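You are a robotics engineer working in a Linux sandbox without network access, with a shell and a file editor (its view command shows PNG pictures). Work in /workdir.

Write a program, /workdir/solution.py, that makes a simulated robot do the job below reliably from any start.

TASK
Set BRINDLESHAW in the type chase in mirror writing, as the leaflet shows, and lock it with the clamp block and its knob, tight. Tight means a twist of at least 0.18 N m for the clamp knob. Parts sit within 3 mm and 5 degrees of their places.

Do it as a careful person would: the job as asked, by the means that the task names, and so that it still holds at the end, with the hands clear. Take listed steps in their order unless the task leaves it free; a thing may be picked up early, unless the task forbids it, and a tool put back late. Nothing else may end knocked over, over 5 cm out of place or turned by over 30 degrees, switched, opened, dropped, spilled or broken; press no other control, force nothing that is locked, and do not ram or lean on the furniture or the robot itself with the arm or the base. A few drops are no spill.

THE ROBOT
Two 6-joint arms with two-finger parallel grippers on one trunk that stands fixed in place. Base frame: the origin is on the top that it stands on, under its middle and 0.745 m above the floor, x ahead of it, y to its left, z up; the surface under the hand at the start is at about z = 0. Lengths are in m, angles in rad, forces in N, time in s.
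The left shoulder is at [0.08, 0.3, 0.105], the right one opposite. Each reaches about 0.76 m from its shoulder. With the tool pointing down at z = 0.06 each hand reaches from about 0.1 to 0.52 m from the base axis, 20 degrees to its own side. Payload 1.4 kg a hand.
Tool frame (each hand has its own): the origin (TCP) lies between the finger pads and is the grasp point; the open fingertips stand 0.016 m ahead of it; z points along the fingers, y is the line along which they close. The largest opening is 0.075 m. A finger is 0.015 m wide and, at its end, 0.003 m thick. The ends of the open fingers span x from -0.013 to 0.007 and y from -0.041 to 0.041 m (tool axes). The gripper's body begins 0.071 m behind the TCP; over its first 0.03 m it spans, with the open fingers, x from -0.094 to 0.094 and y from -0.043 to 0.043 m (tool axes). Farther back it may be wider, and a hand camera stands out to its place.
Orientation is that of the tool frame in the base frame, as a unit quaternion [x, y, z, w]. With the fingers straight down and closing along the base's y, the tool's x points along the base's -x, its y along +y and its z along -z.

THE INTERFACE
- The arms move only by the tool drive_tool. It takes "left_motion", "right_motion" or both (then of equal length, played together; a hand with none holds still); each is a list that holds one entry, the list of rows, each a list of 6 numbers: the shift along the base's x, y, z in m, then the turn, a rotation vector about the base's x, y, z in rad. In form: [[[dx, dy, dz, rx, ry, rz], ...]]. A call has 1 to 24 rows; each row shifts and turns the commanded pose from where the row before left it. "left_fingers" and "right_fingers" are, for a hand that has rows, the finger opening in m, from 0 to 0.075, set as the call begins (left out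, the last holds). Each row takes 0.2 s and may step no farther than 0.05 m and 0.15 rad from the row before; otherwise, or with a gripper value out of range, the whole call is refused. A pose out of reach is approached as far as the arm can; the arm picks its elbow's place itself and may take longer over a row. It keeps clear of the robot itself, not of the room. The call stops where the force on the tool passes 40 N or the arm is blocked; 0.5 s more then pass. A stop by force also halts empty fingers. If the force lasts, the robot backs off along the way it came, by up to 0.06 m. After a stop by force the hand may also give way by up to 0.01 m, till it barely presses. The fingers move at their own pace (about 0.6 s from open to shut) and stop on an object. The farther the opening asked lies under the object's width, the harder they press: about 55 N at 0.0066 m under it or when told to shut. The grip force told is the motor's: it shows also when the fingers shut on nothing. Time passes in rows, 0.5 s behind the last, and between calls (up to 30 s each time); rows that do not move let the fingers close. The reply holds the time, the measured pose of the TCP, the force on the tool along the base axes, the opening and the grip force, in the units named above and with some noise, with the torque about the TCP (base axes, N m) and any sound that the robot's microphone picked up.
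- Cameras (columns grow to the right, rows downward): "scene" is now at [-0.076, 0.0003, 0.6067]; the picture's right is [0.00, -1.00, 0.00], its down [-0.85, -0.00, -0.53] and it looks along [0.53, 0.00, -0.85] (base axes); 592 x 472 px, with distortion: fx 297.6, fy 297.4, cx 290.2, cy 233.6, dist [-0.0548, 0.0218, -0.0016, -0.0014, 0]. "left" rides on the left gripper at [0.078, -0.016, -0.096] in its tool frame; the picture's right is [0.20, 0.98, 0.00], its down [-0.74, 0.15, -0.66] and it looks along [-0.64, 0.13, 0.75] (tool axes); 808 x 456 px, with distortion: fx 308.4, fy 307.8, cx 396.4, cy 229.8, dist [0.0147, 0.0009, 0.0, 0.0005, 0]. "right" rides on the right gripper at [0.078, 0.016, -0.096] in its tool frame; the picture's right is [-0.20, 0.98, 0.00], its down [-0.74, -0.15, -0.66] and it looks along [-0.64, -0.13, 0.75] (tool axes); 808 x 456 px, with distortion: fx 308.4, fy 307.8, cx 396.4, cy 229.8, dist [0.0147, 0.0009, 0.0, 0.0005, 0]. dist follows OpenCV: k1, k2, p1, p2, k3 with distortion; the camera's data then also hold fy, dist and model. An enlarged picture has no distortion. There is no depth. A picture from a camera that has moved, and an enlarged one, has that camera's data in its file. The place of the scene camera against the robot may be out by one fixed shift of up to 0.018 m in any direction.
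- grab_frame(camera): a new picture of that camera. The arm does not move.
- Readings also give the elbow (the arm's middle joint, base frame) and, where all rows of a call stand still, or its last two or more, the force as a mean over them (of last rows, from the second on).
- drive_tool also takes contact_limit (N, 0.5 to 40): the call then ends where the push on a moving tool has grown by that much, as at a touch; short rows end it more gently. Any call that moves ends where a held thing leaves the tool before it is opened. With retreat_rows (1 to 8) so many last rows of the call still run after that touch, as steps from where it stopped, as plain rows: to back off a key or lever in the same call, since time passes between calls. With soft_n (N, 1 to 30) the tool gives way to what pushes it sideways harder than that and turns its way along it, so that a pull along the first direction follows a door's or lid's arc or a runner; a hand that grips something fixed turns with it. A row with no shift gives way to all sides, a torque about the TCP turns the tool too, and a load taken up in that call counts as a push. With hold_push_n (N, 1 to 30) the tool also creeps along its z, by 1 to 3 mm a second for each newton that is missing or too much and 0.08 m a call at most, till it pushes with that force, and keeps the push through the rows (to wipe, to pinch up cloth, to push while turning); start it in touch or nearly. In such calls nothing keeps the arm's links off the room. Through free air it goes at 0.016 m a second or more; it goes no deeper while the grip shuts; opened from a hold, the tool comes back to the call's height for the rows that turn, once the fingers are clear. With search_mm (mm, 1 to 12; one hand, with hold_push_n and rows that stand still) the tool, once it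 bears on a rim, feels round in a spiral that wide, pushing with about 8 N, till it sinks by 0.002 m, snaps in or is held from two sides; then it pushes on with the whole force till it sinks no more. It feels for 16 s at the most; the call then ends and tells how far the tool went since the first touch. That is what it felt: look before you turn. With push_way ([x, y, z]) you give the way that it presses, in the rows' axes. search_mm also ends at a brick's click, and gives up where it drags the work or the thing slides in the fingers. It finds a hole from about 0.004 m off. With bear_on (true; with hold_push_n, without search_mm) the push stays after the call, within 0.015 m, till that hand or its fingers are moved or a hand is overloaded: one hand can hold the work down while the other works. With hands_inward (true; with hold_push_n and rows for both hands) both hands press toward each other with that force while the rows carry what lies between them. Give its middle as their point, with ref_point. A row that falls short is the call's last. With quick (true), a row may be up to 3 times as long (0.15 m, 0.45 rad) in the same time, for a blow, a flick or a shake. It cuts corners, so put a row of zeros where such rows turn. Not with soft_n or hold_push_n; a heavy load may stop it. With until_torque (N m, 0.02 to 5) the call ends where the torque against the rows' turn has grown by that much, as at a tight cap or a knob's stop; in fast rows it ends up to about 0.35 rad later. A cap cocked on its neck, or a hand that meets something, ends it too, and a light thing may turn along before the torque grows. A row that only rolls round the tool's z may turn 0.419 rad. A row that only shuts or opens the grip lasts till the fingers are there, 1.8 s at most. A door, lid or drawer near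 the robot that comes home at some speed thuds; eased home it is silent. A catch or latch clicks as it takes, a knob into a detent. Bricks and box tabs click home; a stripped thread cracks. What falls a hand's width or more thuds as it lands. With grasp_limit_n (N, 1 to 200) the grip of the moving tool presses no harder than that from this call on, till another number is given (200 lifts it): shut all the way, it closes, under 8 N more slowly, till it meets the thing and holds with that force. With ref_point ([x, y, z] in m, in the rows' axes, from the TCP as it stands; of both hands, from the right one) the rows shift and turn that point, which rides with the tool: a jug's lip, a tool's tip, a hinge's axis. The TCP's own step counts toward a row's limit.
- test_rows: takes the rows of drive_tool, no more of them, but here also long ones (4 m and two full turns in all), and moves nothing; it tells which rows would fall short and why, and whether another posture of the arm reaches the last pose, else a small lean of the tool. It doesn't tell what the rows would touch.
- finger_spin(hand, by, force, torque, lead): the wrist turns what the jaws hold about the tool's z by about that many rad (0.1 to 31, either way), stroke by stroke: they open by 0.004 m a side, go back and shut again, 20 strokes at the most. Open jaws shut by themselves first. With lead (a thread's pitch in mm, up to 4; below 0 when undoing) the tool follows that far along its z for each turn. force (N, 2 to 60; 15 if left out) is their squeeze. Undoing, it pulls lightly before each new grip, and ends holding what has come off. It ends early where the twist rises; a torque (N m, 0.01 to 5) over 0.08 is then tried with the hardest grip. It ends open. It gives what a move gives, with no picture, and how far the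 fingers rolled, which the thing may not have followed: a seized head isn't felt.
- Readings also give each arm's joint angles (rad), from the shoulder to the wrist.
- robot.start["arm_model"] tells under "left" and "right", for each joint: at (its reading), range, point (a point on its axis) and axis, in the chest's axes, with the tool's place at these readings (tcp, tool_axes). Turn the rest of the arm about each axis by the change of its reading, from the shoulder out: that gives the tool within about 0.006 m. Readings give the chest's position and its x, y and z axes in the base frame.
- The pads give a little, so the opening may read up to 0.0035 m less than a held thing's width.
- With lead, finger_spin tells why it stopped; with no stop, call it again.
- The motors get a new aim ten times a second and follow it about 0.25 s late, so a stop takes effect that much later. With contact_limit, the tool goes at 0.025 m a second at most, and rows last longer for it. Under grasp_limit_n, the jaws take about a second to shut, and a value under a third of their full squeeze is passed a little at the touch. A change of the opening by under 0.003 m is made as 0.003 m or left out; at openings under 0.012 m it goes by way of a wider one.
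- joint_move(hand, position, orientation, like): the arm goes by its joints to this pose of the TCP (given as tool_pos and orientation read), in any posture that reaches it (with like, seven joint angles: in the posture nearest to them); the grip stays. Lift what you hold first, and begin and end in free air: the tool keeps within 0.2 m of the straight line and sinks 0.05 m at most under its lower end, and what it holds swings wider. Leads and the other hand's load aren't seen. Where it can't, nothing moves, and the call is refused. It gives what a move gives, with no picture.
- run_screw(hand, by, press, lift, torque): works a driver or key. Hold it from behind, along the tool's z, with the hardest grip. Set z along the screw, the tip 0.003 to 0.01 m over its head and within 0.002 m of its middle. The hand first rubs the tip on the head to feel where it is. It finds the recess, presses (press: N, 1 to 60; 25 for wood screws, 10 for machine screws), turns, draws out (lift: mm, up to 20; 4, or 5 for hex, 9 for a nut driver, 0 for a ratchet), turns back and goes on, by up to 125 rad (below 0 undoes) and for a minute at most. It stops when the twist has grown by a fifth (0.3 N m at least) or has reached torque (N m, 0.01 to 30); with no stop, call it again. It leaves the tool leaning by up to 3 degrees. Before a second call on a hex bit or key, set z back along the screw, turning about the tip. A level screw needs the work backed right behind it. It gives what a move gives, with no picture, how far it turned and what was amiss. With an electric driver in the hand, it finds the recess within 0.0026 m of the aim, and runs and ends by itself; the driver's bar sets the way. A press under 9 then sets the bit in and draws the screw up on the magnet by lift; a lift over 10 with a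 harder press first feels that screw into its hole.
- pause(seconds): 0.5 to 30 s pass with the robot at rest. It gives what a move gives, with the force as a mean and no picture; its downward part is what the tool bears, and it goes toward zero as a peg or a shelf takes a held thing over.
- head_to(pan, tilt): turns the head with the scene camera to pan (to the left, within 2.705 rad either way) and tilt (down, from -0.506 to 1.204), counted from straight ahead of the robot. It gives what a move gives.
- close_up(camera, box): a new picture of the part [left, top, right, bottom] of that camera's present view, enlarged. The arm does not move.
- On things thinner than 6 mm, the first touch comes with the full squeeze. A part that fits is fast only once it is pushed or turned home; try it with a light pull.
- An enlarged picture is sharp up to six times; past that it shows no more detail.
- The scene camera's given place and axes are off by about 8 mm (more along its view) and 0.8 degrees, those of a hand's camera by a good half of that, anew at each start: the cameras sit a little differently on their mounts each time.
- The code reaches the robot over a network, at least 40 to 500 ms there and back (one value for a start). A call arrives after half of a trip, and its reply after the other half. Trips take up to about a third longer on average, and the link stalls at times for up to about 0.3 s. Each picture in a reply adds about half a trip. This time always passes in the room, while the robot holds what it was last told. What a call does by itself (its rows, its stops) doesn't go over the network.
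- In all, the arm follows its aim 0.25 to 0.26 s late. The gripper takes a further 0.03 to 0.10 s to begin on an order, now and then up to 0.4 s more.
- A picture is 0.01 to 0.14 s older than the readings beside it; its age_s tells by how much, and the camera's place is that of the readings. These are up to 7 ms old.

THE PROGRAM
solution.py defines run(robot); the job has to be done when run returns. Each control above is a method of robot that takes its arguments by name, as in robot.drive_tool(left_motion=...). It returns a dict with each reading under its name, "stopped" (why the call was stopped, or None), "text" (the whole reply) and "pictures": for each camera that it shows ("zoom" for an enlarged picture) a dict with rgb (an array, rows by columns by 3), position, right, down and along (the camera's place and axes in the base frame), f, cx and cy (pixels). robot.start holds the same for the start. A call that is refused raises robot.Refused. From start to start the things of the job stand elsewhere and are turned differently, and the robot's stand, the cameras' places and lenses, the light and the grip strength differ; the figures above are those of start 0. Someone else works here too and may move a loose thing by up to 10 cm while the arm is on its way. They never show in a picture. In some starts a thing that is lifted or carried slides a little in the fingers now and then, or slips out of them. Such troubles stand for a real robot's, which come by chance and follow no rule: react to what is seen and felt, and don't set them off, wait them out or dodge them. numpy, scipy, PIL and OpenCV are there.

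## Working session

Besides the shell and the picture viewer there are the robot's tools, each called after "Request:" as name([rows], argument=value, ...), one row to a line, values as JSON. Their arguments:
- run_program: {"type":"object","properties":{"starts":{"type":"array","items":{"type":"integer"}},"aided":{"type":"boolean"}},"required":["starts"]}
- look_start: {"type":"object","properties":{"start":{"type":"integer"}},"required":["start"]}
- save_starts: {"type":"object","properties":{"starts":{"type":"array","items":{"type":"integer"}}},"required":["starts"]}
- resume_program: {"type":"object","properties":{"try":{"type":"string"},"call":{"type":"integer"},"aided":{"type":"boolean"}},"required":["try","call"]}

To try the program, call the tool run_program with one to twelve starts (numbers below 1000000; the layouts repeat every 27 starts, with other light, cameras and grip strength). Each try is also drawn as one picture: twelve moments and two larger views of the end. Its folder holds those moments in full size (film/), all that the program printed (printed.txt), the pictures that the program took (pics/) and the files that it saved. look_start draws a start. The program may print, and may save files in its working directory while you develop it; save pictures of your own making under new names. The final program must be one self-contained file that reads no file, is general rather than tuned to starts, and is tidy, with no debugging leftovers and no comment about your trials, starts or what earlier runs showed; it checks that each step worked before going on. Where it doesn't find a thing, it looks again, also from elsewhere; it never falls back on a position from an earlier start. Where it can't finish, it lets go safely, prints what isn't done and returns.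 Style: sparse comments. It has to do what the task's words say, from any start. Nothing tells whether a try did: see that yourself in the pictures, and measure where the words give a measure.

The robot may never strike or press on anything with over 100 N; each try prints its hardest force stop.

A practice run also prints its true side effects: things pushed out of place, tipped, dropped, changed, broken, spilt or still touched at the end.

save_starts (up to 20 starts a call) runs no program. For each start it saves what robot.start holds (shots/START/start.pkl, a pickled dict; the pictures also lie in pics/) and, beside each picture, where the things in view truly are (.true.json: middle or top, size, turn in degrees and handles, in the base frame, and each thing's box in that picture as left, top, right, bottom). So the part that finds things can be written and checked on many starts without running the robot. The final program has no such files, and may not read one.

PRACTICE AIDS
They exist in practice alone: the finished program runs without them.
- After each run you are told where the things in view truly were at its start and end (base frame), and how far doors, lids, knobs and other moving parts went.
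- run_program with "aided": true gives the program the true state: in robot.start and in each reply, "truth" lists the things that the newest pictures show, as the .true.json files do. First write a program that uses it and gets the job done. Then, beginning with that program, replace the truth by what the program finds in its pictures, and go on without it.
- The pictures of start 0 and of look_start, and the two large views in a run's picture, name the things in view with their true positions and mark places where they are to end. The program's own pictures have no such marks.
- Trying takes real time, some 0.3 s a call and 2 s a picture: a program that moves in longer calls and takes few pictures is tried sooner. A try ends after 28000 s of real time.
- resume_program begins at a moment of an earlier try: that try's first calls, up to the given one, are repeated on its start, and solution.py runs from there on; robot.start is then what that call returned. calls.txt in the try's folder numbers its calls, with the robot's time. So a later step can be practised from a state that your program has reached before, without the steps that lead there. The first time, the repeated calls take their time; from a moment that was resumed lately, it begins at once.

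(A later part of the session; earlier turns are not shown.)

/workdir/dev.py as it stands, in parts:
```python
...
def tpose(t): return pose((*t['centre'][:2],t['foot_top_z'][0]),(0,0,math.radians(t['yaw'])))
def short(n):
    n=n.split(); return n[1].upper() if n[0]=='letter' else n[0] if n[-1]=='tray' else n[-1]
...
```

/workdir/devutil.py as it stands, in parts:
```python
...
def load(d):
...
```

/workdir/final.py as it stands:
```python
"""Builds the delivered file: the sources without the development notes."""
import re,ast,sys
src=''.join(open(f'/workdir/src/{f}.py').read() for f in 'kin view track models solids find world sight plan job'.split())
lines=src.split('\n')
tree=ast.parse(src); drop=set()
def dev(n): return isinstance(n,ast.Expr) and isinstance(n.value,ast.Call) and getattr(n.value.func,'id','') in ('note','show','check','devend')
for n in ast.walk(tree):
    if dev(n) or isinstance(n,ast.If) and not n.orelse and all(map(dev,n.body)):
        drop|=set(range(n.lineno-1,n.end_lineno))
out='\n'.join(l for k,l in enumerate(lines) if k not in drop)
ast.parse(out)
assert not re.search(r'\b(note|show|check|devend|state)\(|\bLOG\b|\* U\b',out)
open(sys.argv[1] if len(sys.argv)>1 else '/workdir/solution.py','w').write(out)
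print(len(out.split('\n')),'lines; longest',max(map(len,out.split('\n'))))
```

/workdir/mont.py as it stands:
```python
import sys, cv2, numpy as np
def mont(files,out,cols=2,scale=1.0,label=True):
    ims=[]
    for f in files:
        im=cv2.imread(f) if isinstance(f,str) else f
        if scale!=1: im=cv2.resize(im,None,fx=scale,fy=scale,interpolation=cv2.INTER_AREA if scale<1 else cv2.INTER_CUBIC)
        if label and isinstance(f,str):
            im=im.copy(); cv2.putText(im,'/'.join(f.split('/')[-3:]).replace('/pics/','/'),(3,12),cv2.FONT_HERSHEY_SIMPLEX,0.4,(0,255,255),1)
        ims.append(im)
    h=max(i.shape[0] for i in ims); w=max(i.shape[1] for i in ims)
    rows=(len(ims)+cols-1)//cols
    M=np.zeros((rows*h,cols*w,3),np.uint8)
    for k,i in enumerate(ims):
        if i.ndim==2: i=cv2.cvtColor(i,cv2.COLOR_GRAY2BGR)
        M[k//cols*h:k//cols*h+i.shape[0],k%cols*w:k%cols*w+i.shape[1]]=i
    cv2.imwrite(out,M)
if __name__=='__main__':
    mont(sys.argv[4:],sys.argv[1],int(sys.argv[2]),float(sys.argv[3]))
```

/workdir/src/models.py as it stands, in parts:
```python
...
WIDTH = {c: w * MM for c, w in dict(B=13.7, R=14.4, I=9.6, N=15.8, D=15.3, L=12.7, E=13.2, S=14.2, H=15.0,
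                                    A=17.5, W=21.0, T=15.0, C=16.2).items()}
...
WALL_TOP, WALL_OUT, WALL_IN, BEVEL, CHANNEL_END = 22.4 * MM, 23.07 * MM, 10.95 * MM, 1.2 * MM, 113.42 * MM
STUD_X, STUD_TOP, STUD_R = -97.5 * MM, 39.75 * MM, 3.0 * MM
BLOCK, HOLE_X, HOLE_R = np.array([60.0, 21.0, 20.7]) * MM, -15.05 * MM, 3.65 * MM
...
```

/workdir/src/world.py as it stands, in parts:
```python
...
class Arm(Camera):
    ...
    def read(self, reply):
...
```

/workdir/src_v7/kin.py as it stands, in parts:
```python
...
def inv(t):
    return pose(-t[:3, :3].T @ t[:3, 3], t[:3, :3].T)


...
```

View /workdir/runs/028_start62/film.png

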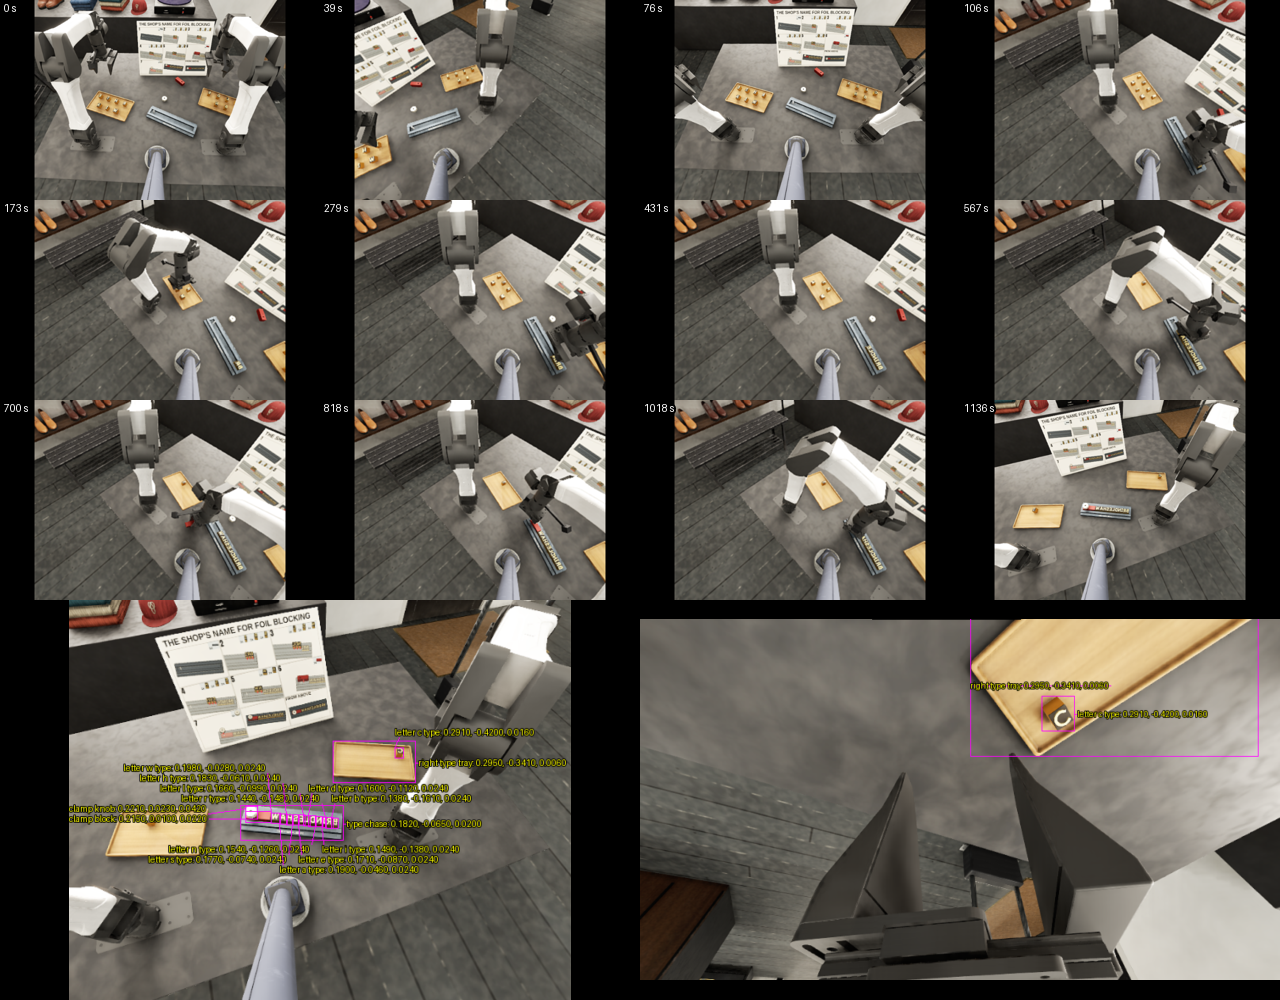

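```bash
cd /workdir && cat an26.py | head -40; sed -n 935,1045p runs/028_start70/notes.txt | grep -v "truth\|follow\|knob grip" | cut -c1-190; for s in 58 62 68 72 73; do grep "final" runs/028_start$s/notes.txt | tail -3 | cut -c1-60; done
```

```text
# true places of the parts in the chase at the end of runs
import sys
exec(open('dev.py').read())
WORD="BRINDLESHAW"
def design(name):
    if name=='block': return STUD_X-HOLE_X
    if name=='knob': return STUD_X
    k=WORD.index(name); return CHANNEL_END-0.0003*(k+1)-sum(WIDTH[c] for c in WORD[:k])-WIDTH[name]/2
for d in sorted(glob.glob(sys.argv[1]+'*'),key=lambda s:int(s.split('start')[1])):
    T={}; Z={}
    for n,name,args,r in load(d):
        tr={short(t['name']):t for t in r.get('truth') or []}
        if 'chase' in tr: C=tpose(tr['chase'])
        for k,t in tr.items(): T[k]=tpose(t)
    C=T['chase']; s=''
    for p in [*WORD,'block','knob']:
        if p in T:
            t=inv(C)@T[p]; e=(t[0,3]-design(p))*1e3
            s+=f" {p[0]}{e:+.1f}" if abs(e)<9 and abs(t[1,3])<0.01 else f" {p[0]} -- "
            if abs(e)<9 and p!='knob' and abs(math.atan2(t[1,0],t[0,0]))>0.05: s+='(%.0f)'%math.degrees(math.atan2(t[1,0],t[0,0]))
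    print(d[-7:],s,'knob z %.0f'%(T['knob'][2,3]*1e3) if 'knob' in T else '')
721 stroke 12 False 29.4 [2.4 1.2 2.0] 0.08 [(-96.0, [0.225, -0.178, 0.02]), (128.0, [0.236, -0.082, 0.043])]
724 knob [222.2 -78.1  33.0] miss [-1.1 -1.8  1.0  0.5  0.3  0.2]
726 stroke 13 False 31.7 [2.7 1.3 1.4] 0.0 [(-96.0, [0.225, -0.178, 0.02]), (-1.0, [0.236, -0.082, 0.043])]
728 knob [222.2 -78.1  32.6] miss [-0.4 -1.6  0.6  0.4 -0.1  0.4]
730 stroke 14 False 34.0 [2.1 2.1 0.0] 0.06 [(-96.0, [0.225, -0.178, 0.02]), (-127.0, [0.236, -0.082, 0.042])]
732 knob [222.2 -78.1  32.2] miss [ 0.1 -2.2  0.1  0.4  0.3  0.2]
734 stroke 15 False 36.2 [ 3.4 -1.9  0.5] 0.11 [(-96.0, [0.225, -0.178, 0.02]), (134.0, [0.236, -0.082, 0.042])]
737 knob [222.3 -77.9  32.0] miss [-0.0 -1.9  0.4  0.5  0.3  0.2]
739 final 0.0 [-0.2 -3.2  0.6] 0.18 [ -1.9   8.2 -13.8   5.3   0.6  17.0] [(-96.0, [0.225, -0.178, 0.02]), (134.0, [0.236, -0.082, 0.042])]
740 final -0.035 [ 0.1 -3.1 -0.1] 0.15 [ -3.3   9.2 -15.3   5.4  -1.8  20.6] [(-96.0, [0.225, -0.178, 0.02]), (134.0, [0.236, -0.082, 0.042])]
741 final -0.07 [-1.2 -2.3 -0.1] 0.09 [ -2.4   7.7 -13.8   5.7  -2.7  10.9] [(-96.0, [0.225, -0.178, 0.02]), (134.0, [0.236, -0.082, 0.042])]
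742 final -0.105 [-0.9 -3.0  0.2] 0.07 [ -2.7   7.6 -13.3   6.1  -1.4  12.7] [(-96.0, [0.225, -0.178, 0.02]), (134.0, [0.236, -0.082, 0.042])]
743 final -0.14 [-1.9 -3.2 -1.0] 0.02 [-4.2  4.2 -9.7  4.9 -6.0  3.2] [(-96.0, [0.225, -0.178, 0.02]), (134.0, [0.236, -0.082, 0.042])]
745 knob [222.3 -77.9  32.0] miss [-0.0 -1.0  1.2  0.1  0.4  0.2]
747 STOPPED stopped in row 13 (right hand): the held thing left the tool; the commanded pose is now the measured one [ -45.3 -160.7  179.3   23.9  -54.9  978.6]
747 stroke 16 True 38.7 [-0.9 -2.0  0.5] 0.02 [(-96.0, [0.225, -0.178, 0.02]), (130.0, [0.236, -0.082, 0.042])]
750 knob [222.3 -78.1  31.9] miss [-3.3  1.4  0.0 -0.1  0.4 -0.2]
753 final 0.0 [ 0.5 -0.1  0.2] -0.02 [-9.6 -3.0  2.7  0.6 -2.8  1.3] [(-96.0, [0.225, -0.178, 0.02]), (131.0, [0.236, -0.082, 0.042])]
754 final -0.035 [ 0.3 -1.7 -0.3] 0.01 [-10.5  -3.8   3.3   0.2  -5.3   5.5] [(-96.0, [0.225, -0.178, 0.02]), (131.0, [0.236, -0.082, 0.042])]
755 final -0.07 [ 0.1 -1.0 -0.7] 0.05 [-8.1 -3.1  3.1  2.9 -2.7  8.3] [(-96.0, [0.225, -0.178, 0.02]), (131.0, [0.236, -0.082, 0.042])]
756 final -0.105 [ 0.6 -1.1 -1.6] 0.07 [-9.7 -2.3  2.2  4.9 -3.9 16.1] [(-96.0, [0.225, -0.178, 0.02]), (131.0, [0.236, -0.082, 0.042])]
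757 final -0.14 [-0.2 -1.8  0.6] 0.11 [-11.5  -4.6   4.9   2.7  -4.0  14.9] [(-96.0, [0.225, -0.178, 0.02]), (131.0, [0.236, -0.082, 0.042])]
759 knob [222.3 -78.1  31.9] miss [-2.3  0.7  0.2  0.0  0.4 -0.3]
761 STOPPED stopped in row 13 (right hand): the held thing left the tool; the commanded pose is now the measured one [ -44.5 -155.8  175.9   22.0  -52.6  985.5]
761 stroke 17 True 40.1 [ 3.1 -0.1 -0.7] 0.01 [(-96.0, [0.225, -0.178, 0.02]), (130.0, [0.236, -0.082, 0.042])]
764 knob [222.0 -77.8  31.7] miss [-0.6 -1.8  1.5  0.3  0.4 -0.3]
766 final 0.0 [ 0.4 -2.9  0.9] 0.17 [-3.5  2.6 -9.9  1.7  4.0 30.7] [(-96.0, [0.225, -0.178, 0.02]), (129.0, [0.236, -0.082, 0.042])]
767 final -0.035 [-0.4 -1.5  1.1] 0.25 [-4.8  1.0 -8.0  0.9  1.7 38.9] [(-96.0, [0.225, -0.178, 0.02]), (129.0, [0.236, -0.082, 0.042])]
768 final -0.07 [-1.3 -1.9  0.2] 0.2 [ -5.8   3.6 -10.4   2.7   0.5  41.7] [(-96.0, [0.225, -0.178, 0.02]), (129.0, [0.236, -0.082, 0.042])]
769 final -0.105 [-2.0 -2.3  0.2] 0.2 [ -5.4   3.4 -10.2   0.6  -1.5  37.2] [(-96.0, [0.225, -0.178, 0.02]), (129.0, [0.236, -0.082, 0.042])]
770 final -0.14 [-1.3 -0.9  0.1] 0.17 [ -4.1   5.6 -12.9   1.3  -2.2  27.5] [(-96.0, [0.225, -0.178, 0.02]), (129.0, [0.236, -0.082, 0.042])]
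771 final -0.175 [-1.1 -1.9 -0.4] 0.12 [ -2.2   3.9 -11.1   0.8   1.7  29.9] [(-96.0, [0.225, -0.178, 0.02]), (129.0, [0.236, -0.082, 0.042])]
772 final -0.21 [-1.8 -2.5  0.8] 0.02 [-4.9  0.5 -7.2 -1.4 -4.8 19.1] [(-96.0, [0.225, -0.178, 0.02]), (129.0, [0.236, -0.082, 0.042])]
774 knob [222.0 -77.8  31.7] miss [ 0.4 -0.5  0.8  0.2  0.3 -0.2]
776 STOPPED stopped in row 14 (right hand): the held thing left the tool; the commanded pose is now the measured one [ -33.2 -149.9  163.9   28.4  -54.4  902.4]
776 stroke 18 True 41.5 [-0.4 -0.7  0.2] 0.03 [(-96.0, [0.225, -0.178, 0.02]), (128.0, [0.236, -0.081, 0.042])]
779 knob [222.1 -77.8  31.7] miss [-0.7  3.6  0.5 -0.1  0.9 -0.3]
782 final 0.0 [-1.1 -2.4  0.2] 0.22 [-12.3   6.5 -10.3  -3.2  -7.7  29.9] [(-96.0, [0.225, -0.178, 0.02]), (128.0, [0.235, -0.081, 0.042])]
783 final -0.035 [-0.4 -2.8  0.8] 0.3 [-15.6   7.9 -11.9  -3.6 -10.0  44.5] [(-96.0, [0.225, -0.178, 0.02]), (128.0, [0.235, -0.081, 0.042])]
784 final -0.07 [-0.3 -2.8 -0.9] 0.33 [-15.7   6.6 -10.1  -4.1 -10.6  42.5] [(-96.0, [0.225, -0.178, 0.02]), (127.0, [0.235, -0.081, 0.042])]
785 final -0.105 [-0.4 -2.1 -0.6] 0.27 [-13.5   5.5  -8.7  -3.5  -9.5  32.4] [(-96.0, [0.225, -0.178, 0.02]), (127.0, [0.235, -0.081, 0.042])]
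786 final -0.14 [ 0.0 -3.4 -0.4] 0.19 [-16.2   3.0  -6.6  -4.3 -14.1  25.9] [(-96.0, [0.225, -0.178, 0.02]), (127.0, [0.235, -0.081, 0.042])]
787 final -0.175 [ 0.1 -1.8  0.1] 0.17 [-14.9   4.2  -7.7  -3.7 -12.8  25.0] [(-96.0, [0.225, -0.178, 0.02]), (127.0, [0.235, -0.081, 0.042])]
788 final -0.21 [-0.6 -3.0  0.3] 0.14 [-13.1   3.6  -7.3  -3.5 -13.5  15.7] [(-96.0, [0.225, -0.178, 0.02]), (127.0, [0.235, -0.081, 0.042])]
789 final -0.245 [ 1.2 -0.4 -0.2] -0.11 [-12.6  -0.2  -2.8  -3.9 -14.5  -0.8] [(-96.0, [0.225, -0.178, 0.02]), (127.0, [0.235, -0.081, 0.042])]
791 knob [222.1 -77.8  31.6] miss [-0.6  2.3 -0.3  0.4  0.7 -0.3]
793 STOPPED stopped in row 14 (right hand): the held thing left the tool; the commanded pose is now the measured one [ -30.5 -146.9  166.6   18.4  -47.7  884.9]
793 stroke 19 True 43.1 [1.1 2.0 0.4] 0.02 [(-96.0, [0.225, -0.178, 0.02]), (124.0, [0.235, -0.081, 0.042])]
796 knob [222.2 -77.7  31.6] miss [ 0.0  4.8  1.2 -0.1  0.9 -0.2]
799 final 0.0 [-0.1 -1.7 -0.1] 0.21 [-16.6   3.7 -12.3  -1.3 -13.5  22.8] [(-96.0, [0.225, -0.178, 0.02]), (124.0, [0.235, -0.081, 0.042])]
800 final -0.035 [-0.3 -2.6  0.3] 0.37 [-20.9   4.5 -13.6  -1.5 -15.6  43.7] [(-96.0, [0.225, -0.178, 0.02]), (123.0, [0.235, -0.081, 0.042])]
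801 final -0.07 [ 0.0 -2.3 -0.3] 0.37 [-20.0   3.1 -12.3  -0.8 -14.2  43.9] [(-96.0, [0.225, -0.178, 0.02]), (123.0, [0.235, -0.081, 0.042])]
802 final -0.105 [-1.0 -1.0 -1.3] 0.37 [-20.8   4.5 -13.5   0.9 -15.4  45.3] [(-96.0, [0.225, -0.178, 0.02]), (123.0, [0.235, -0.081, 0.042])]
803 final -0.14 [-0.4 -2.4 -0.8] 0.31 [-17.6   3.0 -11.6  -0.8 -13.4  40.6] [(-96.0, [0.225, -0.178, 0.02]), (122.0, [0.235, -0.081, 0.042])]
804 final -0.175 [ 0.1 -1.9  0.2] 0.26 [-17.1   2.6 -11.4  -0.6 -14.0  34.5] [(-96.0, [0.225, -0.178, 0.02]), (122.0, [0.235, -0.081, 0.042])]
805 final -0.21 [ 0.2 -2.6  0.7] 0.23 [-13.2   1.2  -9.2  -3.6  -9.3  32.9] [(-96.0, [0.225, -0.178, 0.02]), (122.0, [0.235, -0.081, 0.042])]
806 final -0.245 [-1.6 -2.2 -0.1] 0.13 [-13.4   1.6  -9.1  -3.9 -10.0  22.7] [(-96.0, [0.225, -0.178, 0.02]), (122.0, [0.235, -0.081, 0.042])]
807 final -0.28 [-0.7 -2.6  0.4] 0.14 [-12.7  -1.0  -6.1  -6.1  -9.8  22.3] [(-96.0, [0.225, -0.178, 0.02]), (122.0, [0.235, -0.081, 0.042])]
808 final -0.315 [ 0.0 -1.8  0.3] 0.08 [-8.7 -0.5 -6.2 -4.0 -4.8 17.3] [(-96.0, [0.225, -0.178, 0.02]), (122.0, [0.235, -0.081, 0.042])]
810 knob [222.2 -77.7  31.6] miss [-0.4  2.6 -0.9  0.3  0.7 -0.5]
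813 STOPPED stopped in row 16 (right hand): the held thing left the tool; the commanded pose is now the measured one [  -3.5 -109.3  126.5   17.4  -79.5  664.5]
813 stroke 20 True 44.8 [-0.1 -1.7  0.3] -0.02 [(-96.0, [0.225, -0.177, 0.02]), (122.0, [0.235, -0.081, 0.042])]
816 knob [221.9 -77.7  31.6] miss [-2.4  4.4  1.0 -0.7  1.2 -0.1]
819 final 0.0 [-0.4 -2.5  0.0] 0.23 [-19.0  -9.9   3.5 -11.1 -11.6  24.6] [(-96.0, [0.225, -0.177, 0.02]), (122.0, [0.234, -0.081, 0.042])]
820 final -0.035 [ 0.1 -3.6 -0.1] 0.38 [-21.1 -10.0   3.3 -12.8 -11.1  47.6] [(-96.0, [0.225, -0.177, 0.02]), (122.0, [0.234, -0.081, 0.042])]
821 final -0.07 [ 0.3 -0.5 -0.2] 0.43 [-22.2  -9.8   3.1 -10.9 -12.0  51.5] [(-96.0, [0.225, -0.177, 0.02]), (121.0, [0.234, -0.081, 0.042])]
822 final -0.105 [ 2.0 -0.4 -0.5] 0.47 [-20.7 -14.5   9.1 -16.0 -11.1  47.9] [(-96.0, [0.225, -0.177, 0.02]), (121.0, [0.234, -0.081, 0.042])]
831 reset aim True [-2.9  0.5 -0.0 -1.1 -1.9 -2.9]
831 route right 0 28 0.025
637 final -0.105 [-0.9  0.8 -0.5] 0.4 [ 13.9   1.4  -7.6  -0
638 final -0.14 [-0.5  0.4  0.5] 0.42 [ 11.7   1.5  -6.8  -1
639 final -0.175 [-1.4 -0.4  0.5] 0.39 [ 14.4   1.5  -6.9  -
701 final -0.245 [-1.1 -1.1  0.0] 0.37 [  5.0  -0.6  -3.7   
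702 final -0.28 [-2.9  2.2 -0.2] 0.47 [  5.7  -1.2  -3.8   3
703 final -0.315 [ 0.1 -0.2  0.3] 0.37 [  5.4  -2.3  -1.9   
714 final -0.035 [ 0.0 -2.0  0.7] 0.41 [-15.0  -7.2   4.4 -1
715 final -0.07 [ 2.6 -1.3  0.8] 0.44 [-16.3  -7.6   4.7 -10
716 final -0.105 [0.9 0.6 0.2] 0.49 [-16.5  -9.4   6.5 -11.3
574 final -0.455 [ 2.1 -0.5  1.1] 0.4 [-10.5  -3.2  -0.5   1
575 final -0.49 [ 2.8 -0.1  1.4] 0.4 [-10.7  -3.3  -0.0   1.
576 final -0.525 [ 1.7 -1.1  0.6] 0.45 [-10.7  -4.3   1.1   
611 final -0.21 [-0.1 -2.1 -0.2] 0.41 [-7.0 -0.4 -6.6  1.7 -
612 final -0.245 [-1.2 -3.2 -0.1] 0.39 [-7.5  0.7 -7.9  4.0 
613 final -0.28 [-2.1 -1.3 -1.0] 0.41 [-7.6 -1.9 -4.9  1.7 -
```

```bash
cd /workdir && cat > an60.py <<'E'
import sys
exec(open('dev.py').read())
WORD="BRINDLESHAW"
def design(name):
    if name=='block': return STUD_X-HOLE_X
    if name=='knob': return STUD_X
    k=WORD.index(name); return CHANNEL_END-0.0003*(k+1)-sum(WIDTH[c] for c in WORD[:k])-WIDTH[name]/2
E=[];S=[]
for d in sorted(glob.glob('runs/02[2-8]_*')):
    T={}
    try:
        for n,name,args,r in load(d):
            for t in r.get('truth') or []: T[short(t['name'])]=tpose(t)
    except Exception as e: continue
    if not all(p in T for p in [*WORD,'block','knob','chase']): continue
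    e=[((inv(T['chase'])@T[p])[0,3]-design(p))*1e3 for p in [*WORD,'block','knob']]
    if max(map(abs,e))>8: continue
    s={}
    for l in open(d+'/notes.txt'):
        w=l.replace('[',' ').replace(']',' ').split()
        if len(w)>3 and w[1]=='SET': s[w[2]]=float(w[3])
    E.append(e); S.append([s.get(p,np.nan) for p in [*WORD,'block','knob']])
    print(d[5:],np.round(e,1))
np.set_printoptions(precision=2,suppress=True,linewidth=170)
E=np.array(E);S=np.array(S)
print(len(E),'mean',E.mean(0),'\nsd',E.std(0),'\nmax',E.max(0))
k=np.arange(11); belief=S[:,:11]+(0.3*(k+1)-(1+0.15*k))
print('belief at set',np.nanmean(belief,0),np.nanstd(belief,0),'\ntruth-belief',np.nanmean(E[:,:11]-belief,0),np.nanstd(E[:,:11]-belief,0))
E
python3 an60.py | tail -32; python3 - <<'E'
import json,glob
f=sorted(glob.glob('/workdir/shots/*/pics/*scene*.true.json')+glob.glob('/workdir/shots/*/*scene*.true.json'))[0]
j=json.load(open(f)); print(f); print(json.dumps(j if isinstance(j,dict) else j[:3])[:1500])
E
```

```text
023_start13 [-0.2 -0.8 -0.6  0.4  0.3  0.6  0.8  0.8  0.7  1.2  1.8  1.4  0.5]
023_start17 [-0.6 -0.2  0.4  0.7  0.8  0.5  0.8  1.2  1.2  2.   2.6  0.9  1.4]
023_start2 [-0.2 -0.6 -0.8 -0.4  0.2  0.2  0.5  1.1  1.2  0.8  0.6  0.1  0.9]
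023_start9 [-0.3  0.1  0.4  0.4  1.2  1.5  1.8  1.8  1.7  2.2  2.8  1.4 -6.6]
024_start14 [-0.3  0.4  0.1  0.4  1.4  1.2  1.8  2.2  2.5  2.3  1.9  0.5  1. ]
024_start19 [-0.2 -0.1  0.2  0.4  0.5  0.5  1.   1.6  1.5  1.6  1.2  0.6  1.5]
024_start3 [-0.3  0.2 -0.3  0.2  1.1  1.   1.2  1.3  1.2  2.   2.1  0.4  0.2]
024_start7 [-0.2 -0.   0.1  0.1  0.7  0.9  1.   1.8  1.6  2.   1.2  0.6  0.3]
024_start9 [-0.3  0.1  0.4  0.4  0.2  0.5  0.8  1.8  1.7  2.2  1.8  1.4  1.5]
027_start36 [-0.3  0.1 -0.6 -0.6  0.2  0.5  0.8  0.8  0.7  1.2  1.8  0.4  0.5]
027_start55 [-0.3  0.1 -0.6  0.4  0.2  0.5 -0.2 -0.2  0.7  0.2  0.8  0.4  0.5]
027_start58 [-0.9 -0.9  0.  -0.3  0.2  0.4  0.3 -0.  -0.4 -0.1  0.8  0.7  0.4]
027_start59 [-0.2  0.  -0.4  0.6  0.2  1.   0.8  0.7  1.4  1.   1.5  1.1  1.3]
027_start65 [-0.8 -0.5 -0.2 -0.4  0.5  0.7  0.9  0.8  1.6  1.1  0.5  1.1 -0. ]
028_start58 [-0.9  0.1  0.  -0.1 -0.6 -0.6  0.3 -0.   0.6  0.9  0.8  0.7  0.4]
028_start62 [-0.7 -0.6  0.5  0.5  1.1  1.1  1.4  1.   1.6  1.6  1.5  0.5  1.2]
028_start68 [-0.3  0.4  0.1  0.4  0.5  1.2  1.1  1.5  1.6  2.3  1.9  0.5  1. ]
028_start70 [0.3 0.5 0.8 0.7 1.5 1.7 2.  1.8 2.7 2.2 2.6 2.1 1.1]
028_start72 [-1.2 -0.7  0.3 -0.3  0.3  1.   1.2  1.6  1.5  2.   2.1 -0.2  0.4]
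028_start73 [-0.2 -0.1  0.2  0.4  0.5  1.3  1.   1.6  1.5  2.4  2.  -0.   1.5]
20 mean [-0.41 -0.13 -0.01  0.2   0.55  0.8   0.95  1.15  1.34  1.56  1.6   0.73  0.44] 
sd [0.34 0.41 0.42 0.39 0.49 0.5  0.51 0.66 0.66 0.72 0.67 0.54 1.69] 
max [0.3  0.52 0.78 0.74 1.47 1.74 1.96 2.17 2.7  2.39 2.79 2.05 1.5 ]
belief at set [-0.77 -0.63 -0.46 -0.14 -0.59  0.03 -0.25 -0.16  0.15  0.4   0.86] [0.84 0.83 0.72 0.76 0.89 0.7  0.73 0.8  1.08 0.8  0.47] 
truth-belief [0.37 0.5  0.45 0.33 1.14 0.77 1.21 1.32 1.19 1.16 0.74] [0.92 0.85 0.83 0.72 0.9  0.91 0.81 0.85 0.89 0.93 0.56]
/workdir/shots/0/pics/000_scene.true.json
{"time_s": 0.0, "things": [{"name": "type chase", "centre": [0.193, 0.12, 0.02], "size": [0.249, 0.07, 0.04], "yaw": -75.0, "tilt": 0, "foot_top_z": [0.0, 0.04], "box": [179, 249, 297, 306]}, {"name": "letter b type", "centre": [0.209, -0.255, 0.016], "size": [0.014, 0.021, 0.023], "yaw": -101.0, "tilt": 0, "foot_top_z": [0.004, 0.027], "box": [402, 260, 411, 273]}, {"name": "letter r type", "centre": [0.389, 0.195, 0.016], "size": [0.014, 0.021, 0.023], "yaw": -91.0, "tilt": 0, "foot_top_z": [0.004, 0.027], "box": [211, 198, 219, 210]}, {"name": "letter i type", "centre": [0.336, 0.271, 0.016], "size": [0.01, 0.021, 0.023], "yaw": -91.0, "tilt": 0, "foot_top_z": [0.004, 0.027], "box": [178, 216, 185, 228]}, {"name": "letter n type", "centre": [0.219, -0.206, 0.016], "size": [0.016, 0.021, 0.023], "yaw": -101.0, "tilt": 0, "foot_top_z": [0.004, 0.027], "box": [379, 256, 389, 270]}, {"name": "letter d type", "centre": [0.272, -0.217, 0.016], "size": [0.015, 0.021, 0.023], "yaw": -101.0, "tilt": 0, "foot_top_z": [0.004, 0.027], "box": [380, 236, 390, 249]}, {"name": "letter l type", "centre": [0.262, -0.266, 0.016], "size": [0.013, 0.021, 0.023], "yaw": -101.0, "tilt":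 0, "foot_top_z": [0.004, 0.027], "box": [402, 240, 411, 252]}, {"name": "letter e type", "centre": [0.391, 0.345, 0.016], "size": [0.013, 0.021, 0.023], "yaw": -91.0, "tilt": 0, "foot_top_z": [0.004, 0.027], "box": [152, 198, 162, 210]}, {"name": "letter s type", "centre": [0.282, -0.168, 0.016], "size": [0.014, 
```

```bash
cd /workdir && python3 - <<'E'
import pickle,glob,collections
c=collections.Counter()
for d in sorted(glob.glob('runs/02[78]_*')):
    with open(d+'/log.pkl','rb') as f:
        while True:
            try: n,name,args,r=pickle.load(f)
            except Exception: break
            for k,v in r.items():
                if 'sound' in k or 'hear' in k or 'microph' in k: c[(d[5:],k,str(v)[:50])]+=1
print(c)
E
python3 final.py /tmp/x.py; cd src; for f in kin view track models solids find world sight plan job; do awk -v f=$f 'length>120 && $0 !~ /^ *(note|show|check)\(/ {print f":"NR": "length}' $f.py; done | tr '\n' ' '
```

```text
Counter()
2189 lines; longest 136
models:98: 122 models:173: 126 models:183: 126 models:256: 126 find:70: 121 find:91: 121 find:120: 124 find:131: 123 world:242: 127 world:294: 123 sight:73: 121 sight:106: 134 sight:134: 121 sight:194: 127 sight:238: 124 sight:240: 123 sight:253: 133 sight:268: 130 plan:8: 121 plan:48: 121 plan:112: 124 plan:130: 123 plan:167: 136 plan:168: 129 plan:189: 124 job:68: 128 job:128: 130 job:142: 124 job:253: 134 job:308: 123 job:324: 124 job:388: 127 
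```

```bash
cd /workdir && python3 - <<'E'
import pickle,glob,collections,re
c=collections.Counter()
for d in sorted(glob.glob('runs/02[4-8]_*')):
    with open(d+'/log.pkl','rb') as f:
        while True:
            try: n,name,args,r=pickle.load(f)
            except Exception: break
            for m in re.findall(r'[^\n]*(?:thud|click|crack|heard|sound)[^\n]*',r.get('text','')): c[m[:80]]+=1
print(c)
E
cd src; for x in models:98 models:173 models:183 models:256 find:70 find:91 find:120 find:131 world:242 world:294 sight:73 sight:106 sight:134 sight:194 sight:238 sight:240 sight:253 sight:268 plan:8 plan:48 plan:112 plan:130 plan:167 plan:168 plan:189 job:68 job:128 job:142 job:253 job:308 job:324 job:388; do f=${x%:*}; n=${x#*:}; echo "$x"; sed -n ${n}p $f.py; done
```

```text
Counter()
models:98
    """A convex profile in x and z, drawn out along y: for each face and neighbour, their normals and the edge between."""
models:173
    rim = rim[faces_eye(rim, eye) & ~((np.abs(p.imag - p.imag[:, None]) < MM) & (p.real - p.real[:, None] > 1.5 * MM)).any(1)]
models:183
    e = tumbled_letter_edges(part, own) if part in WIDTH else block_edges(own) if part == "block" else tumbled_knob_edges(own)
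models:256
    corners = apply(CARD_FACE, np.array([(-0.5, 0, 0), (-0.5, 0, 1), (0.5, 0, 1), (0.5, 0, 0)]) * (CARD_WIDTH, 0, CARD_SLANT))
find:70
    rim = np.array([(u, 0, v) for u in np.linspace(-1, 1, 9) for v in np.linspace(-1, 1, 7) if max(abs(u), abs(v)) == 1])
find:91
    _, _, stats, _ = cv2.connectedComponentsWithStats(cv2.morphologyEx(np.uint8(mask), cv2.MORPH_CLOSE, np.ones((7, 7))))
find:120
    red_ground, blue_ground = (cv2.morphologyEx(image, cv2.MORPH_OPEN, cv2.getStructuringElement(cv2.MORPH_ELLIPSE, (7, 7)))
find:131
            cuts = np.lib.stride_tricks.sliding_window_view(image[i - 20:i + 21, j - 20:j + 21], (29, 29)).reshape(169, -1)
world:242
                self.read(self.robot.joint_move(hand=self.name, position=t[:3, 3].tolist(), like=np.insert(aim, 2, 0).tolist(),
world:294
        """Lowers the tool onto something. Far out, only the shoulder moves, since the other joints would drag it aside."""
sight:73
                solids += [s for part, t in w.things().items() if part != name and raised(t) for s in solids_of(part, t)]
sight:106
            levels = [(FLOOR, 0, CHANNEL_END, 9 * MM), (WALL_TOP, 0, CHASE_END, WALL_OUT + 3 * MM), (FLOOR, 0, CHASE_END, CHASE_SIDE)]
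sight:134
        """Refines a thing's pose, if the views show it about where it is believed to be, or within slack along its x."""
sight:194
        turns = [np.exp(1j * yaw_of(t)) for score, ((letter, t), *_) in found if score > 0.6 and letter not in SYMMETRIC + "C"]
sight:238
                _, name, fit = self.best_lie(view, [(part + lies[0], pose(at, (*tilt, 0)) @ pose(r=(0, 0, k * math.pi / 6)))
sight:240
                found.append(self.best_lie(view, [(part + lie, fit.pose @ pose(body_middle(name), (0, 0, k * math.pi / 2)))
sight:253
        starts = [("knob1", pose(at, (0, 0, k * math.pi / 6)) @ pose(r=(0, -tilt, 0))) for k in range(12) for tilt in (0, KNOB_PROP)]
sight:268
        if fit.support < (0.6 if name == "knob4" else 0.66) or fit.count < 40 or any(apart(t, other) < 0.011 for other in others):
plan:8
SETTING_GRIPS = ((0, 0, 0), (0, -0.18, 0.1), (0, 0.2, 0.3), (0, -0.35, 0.3), (math.pi, -0.35, 0.6), (math.pi, -0.2, 1.2))
plan:48
    """What a part held by the grip g is when it has been put down, and its frame in the one that it comes to rest in."""
plan:112
        things = [s for name, there in self.all_things().items() if apart(t, there) > 0.008 for s in solids_of(name, there)]
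plan:130
        return self.strain(arm, t) is not None and self.clearance(arm, arm.joints(t), 0.075, self.surroundings(arm)) > room
plan:167
        hull = cv2.convexHull(np.float32([t[:2, 3] for t in self.world.things().values()] + self.clutter + [(0.06, 0.3), (0.06, -0.3)]))
plan:168
        solids = self.neighbours(name) + MAST + [(pose((0.06, y, 0)), (-0.06, -0.11, 0), (0.06, 0.11, 0.1)) for y in (-0.3, 0.3)]
plan:189
                    efforts = self.effort(arm, t, g, solids[arm], opening), self.effort(taker, t, h, solids[taker], opening)
job:68
        for pans, lookouts in (((0, 0.8, -0.8), ()), ((-0.8, 0, 0.8, 1.7, -1.7), LOOKOUTS[:3]), ((-0.8, 0, 0.8), LOOKOUTS[3:])):
job:128
            if not seen and not any(apart(w[name], t) < 0.012 for other, t in w.things().items() if other not in (name, "chase")):
job:142
            return [(cost, arm, righting_grasp(name, turn)) for turn, cost in ((math.pi, 0), (0, 0.3)) for arm in self.arms]
job:253
            relay = "chase" in self.world and self.relay_for(name, arm, g) or self.relay(name, arm, g, [(0, arm, g)], arm.tool[:2, 3])
job:308
        free = min([place_of(name)[0, 3] - 2 * MM] + [t[0, 3] - (WIDTH[c] + WIDTH[name]) / 2 for c, t in self.row.items()])
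job:324
        self.misjudged[manner] += 0.6 * np.clip((inv(self.world["chase"]) @ self.world[name])[0, 3] - felt, -3 * MM, 3 * MM)
job:388
            return pose((STUD_X, 0, STUD_TOP + height), (0, 0, first - yaw_of(inv(arm.in_hand)) - yaw_of(self.world["chase"])))
```

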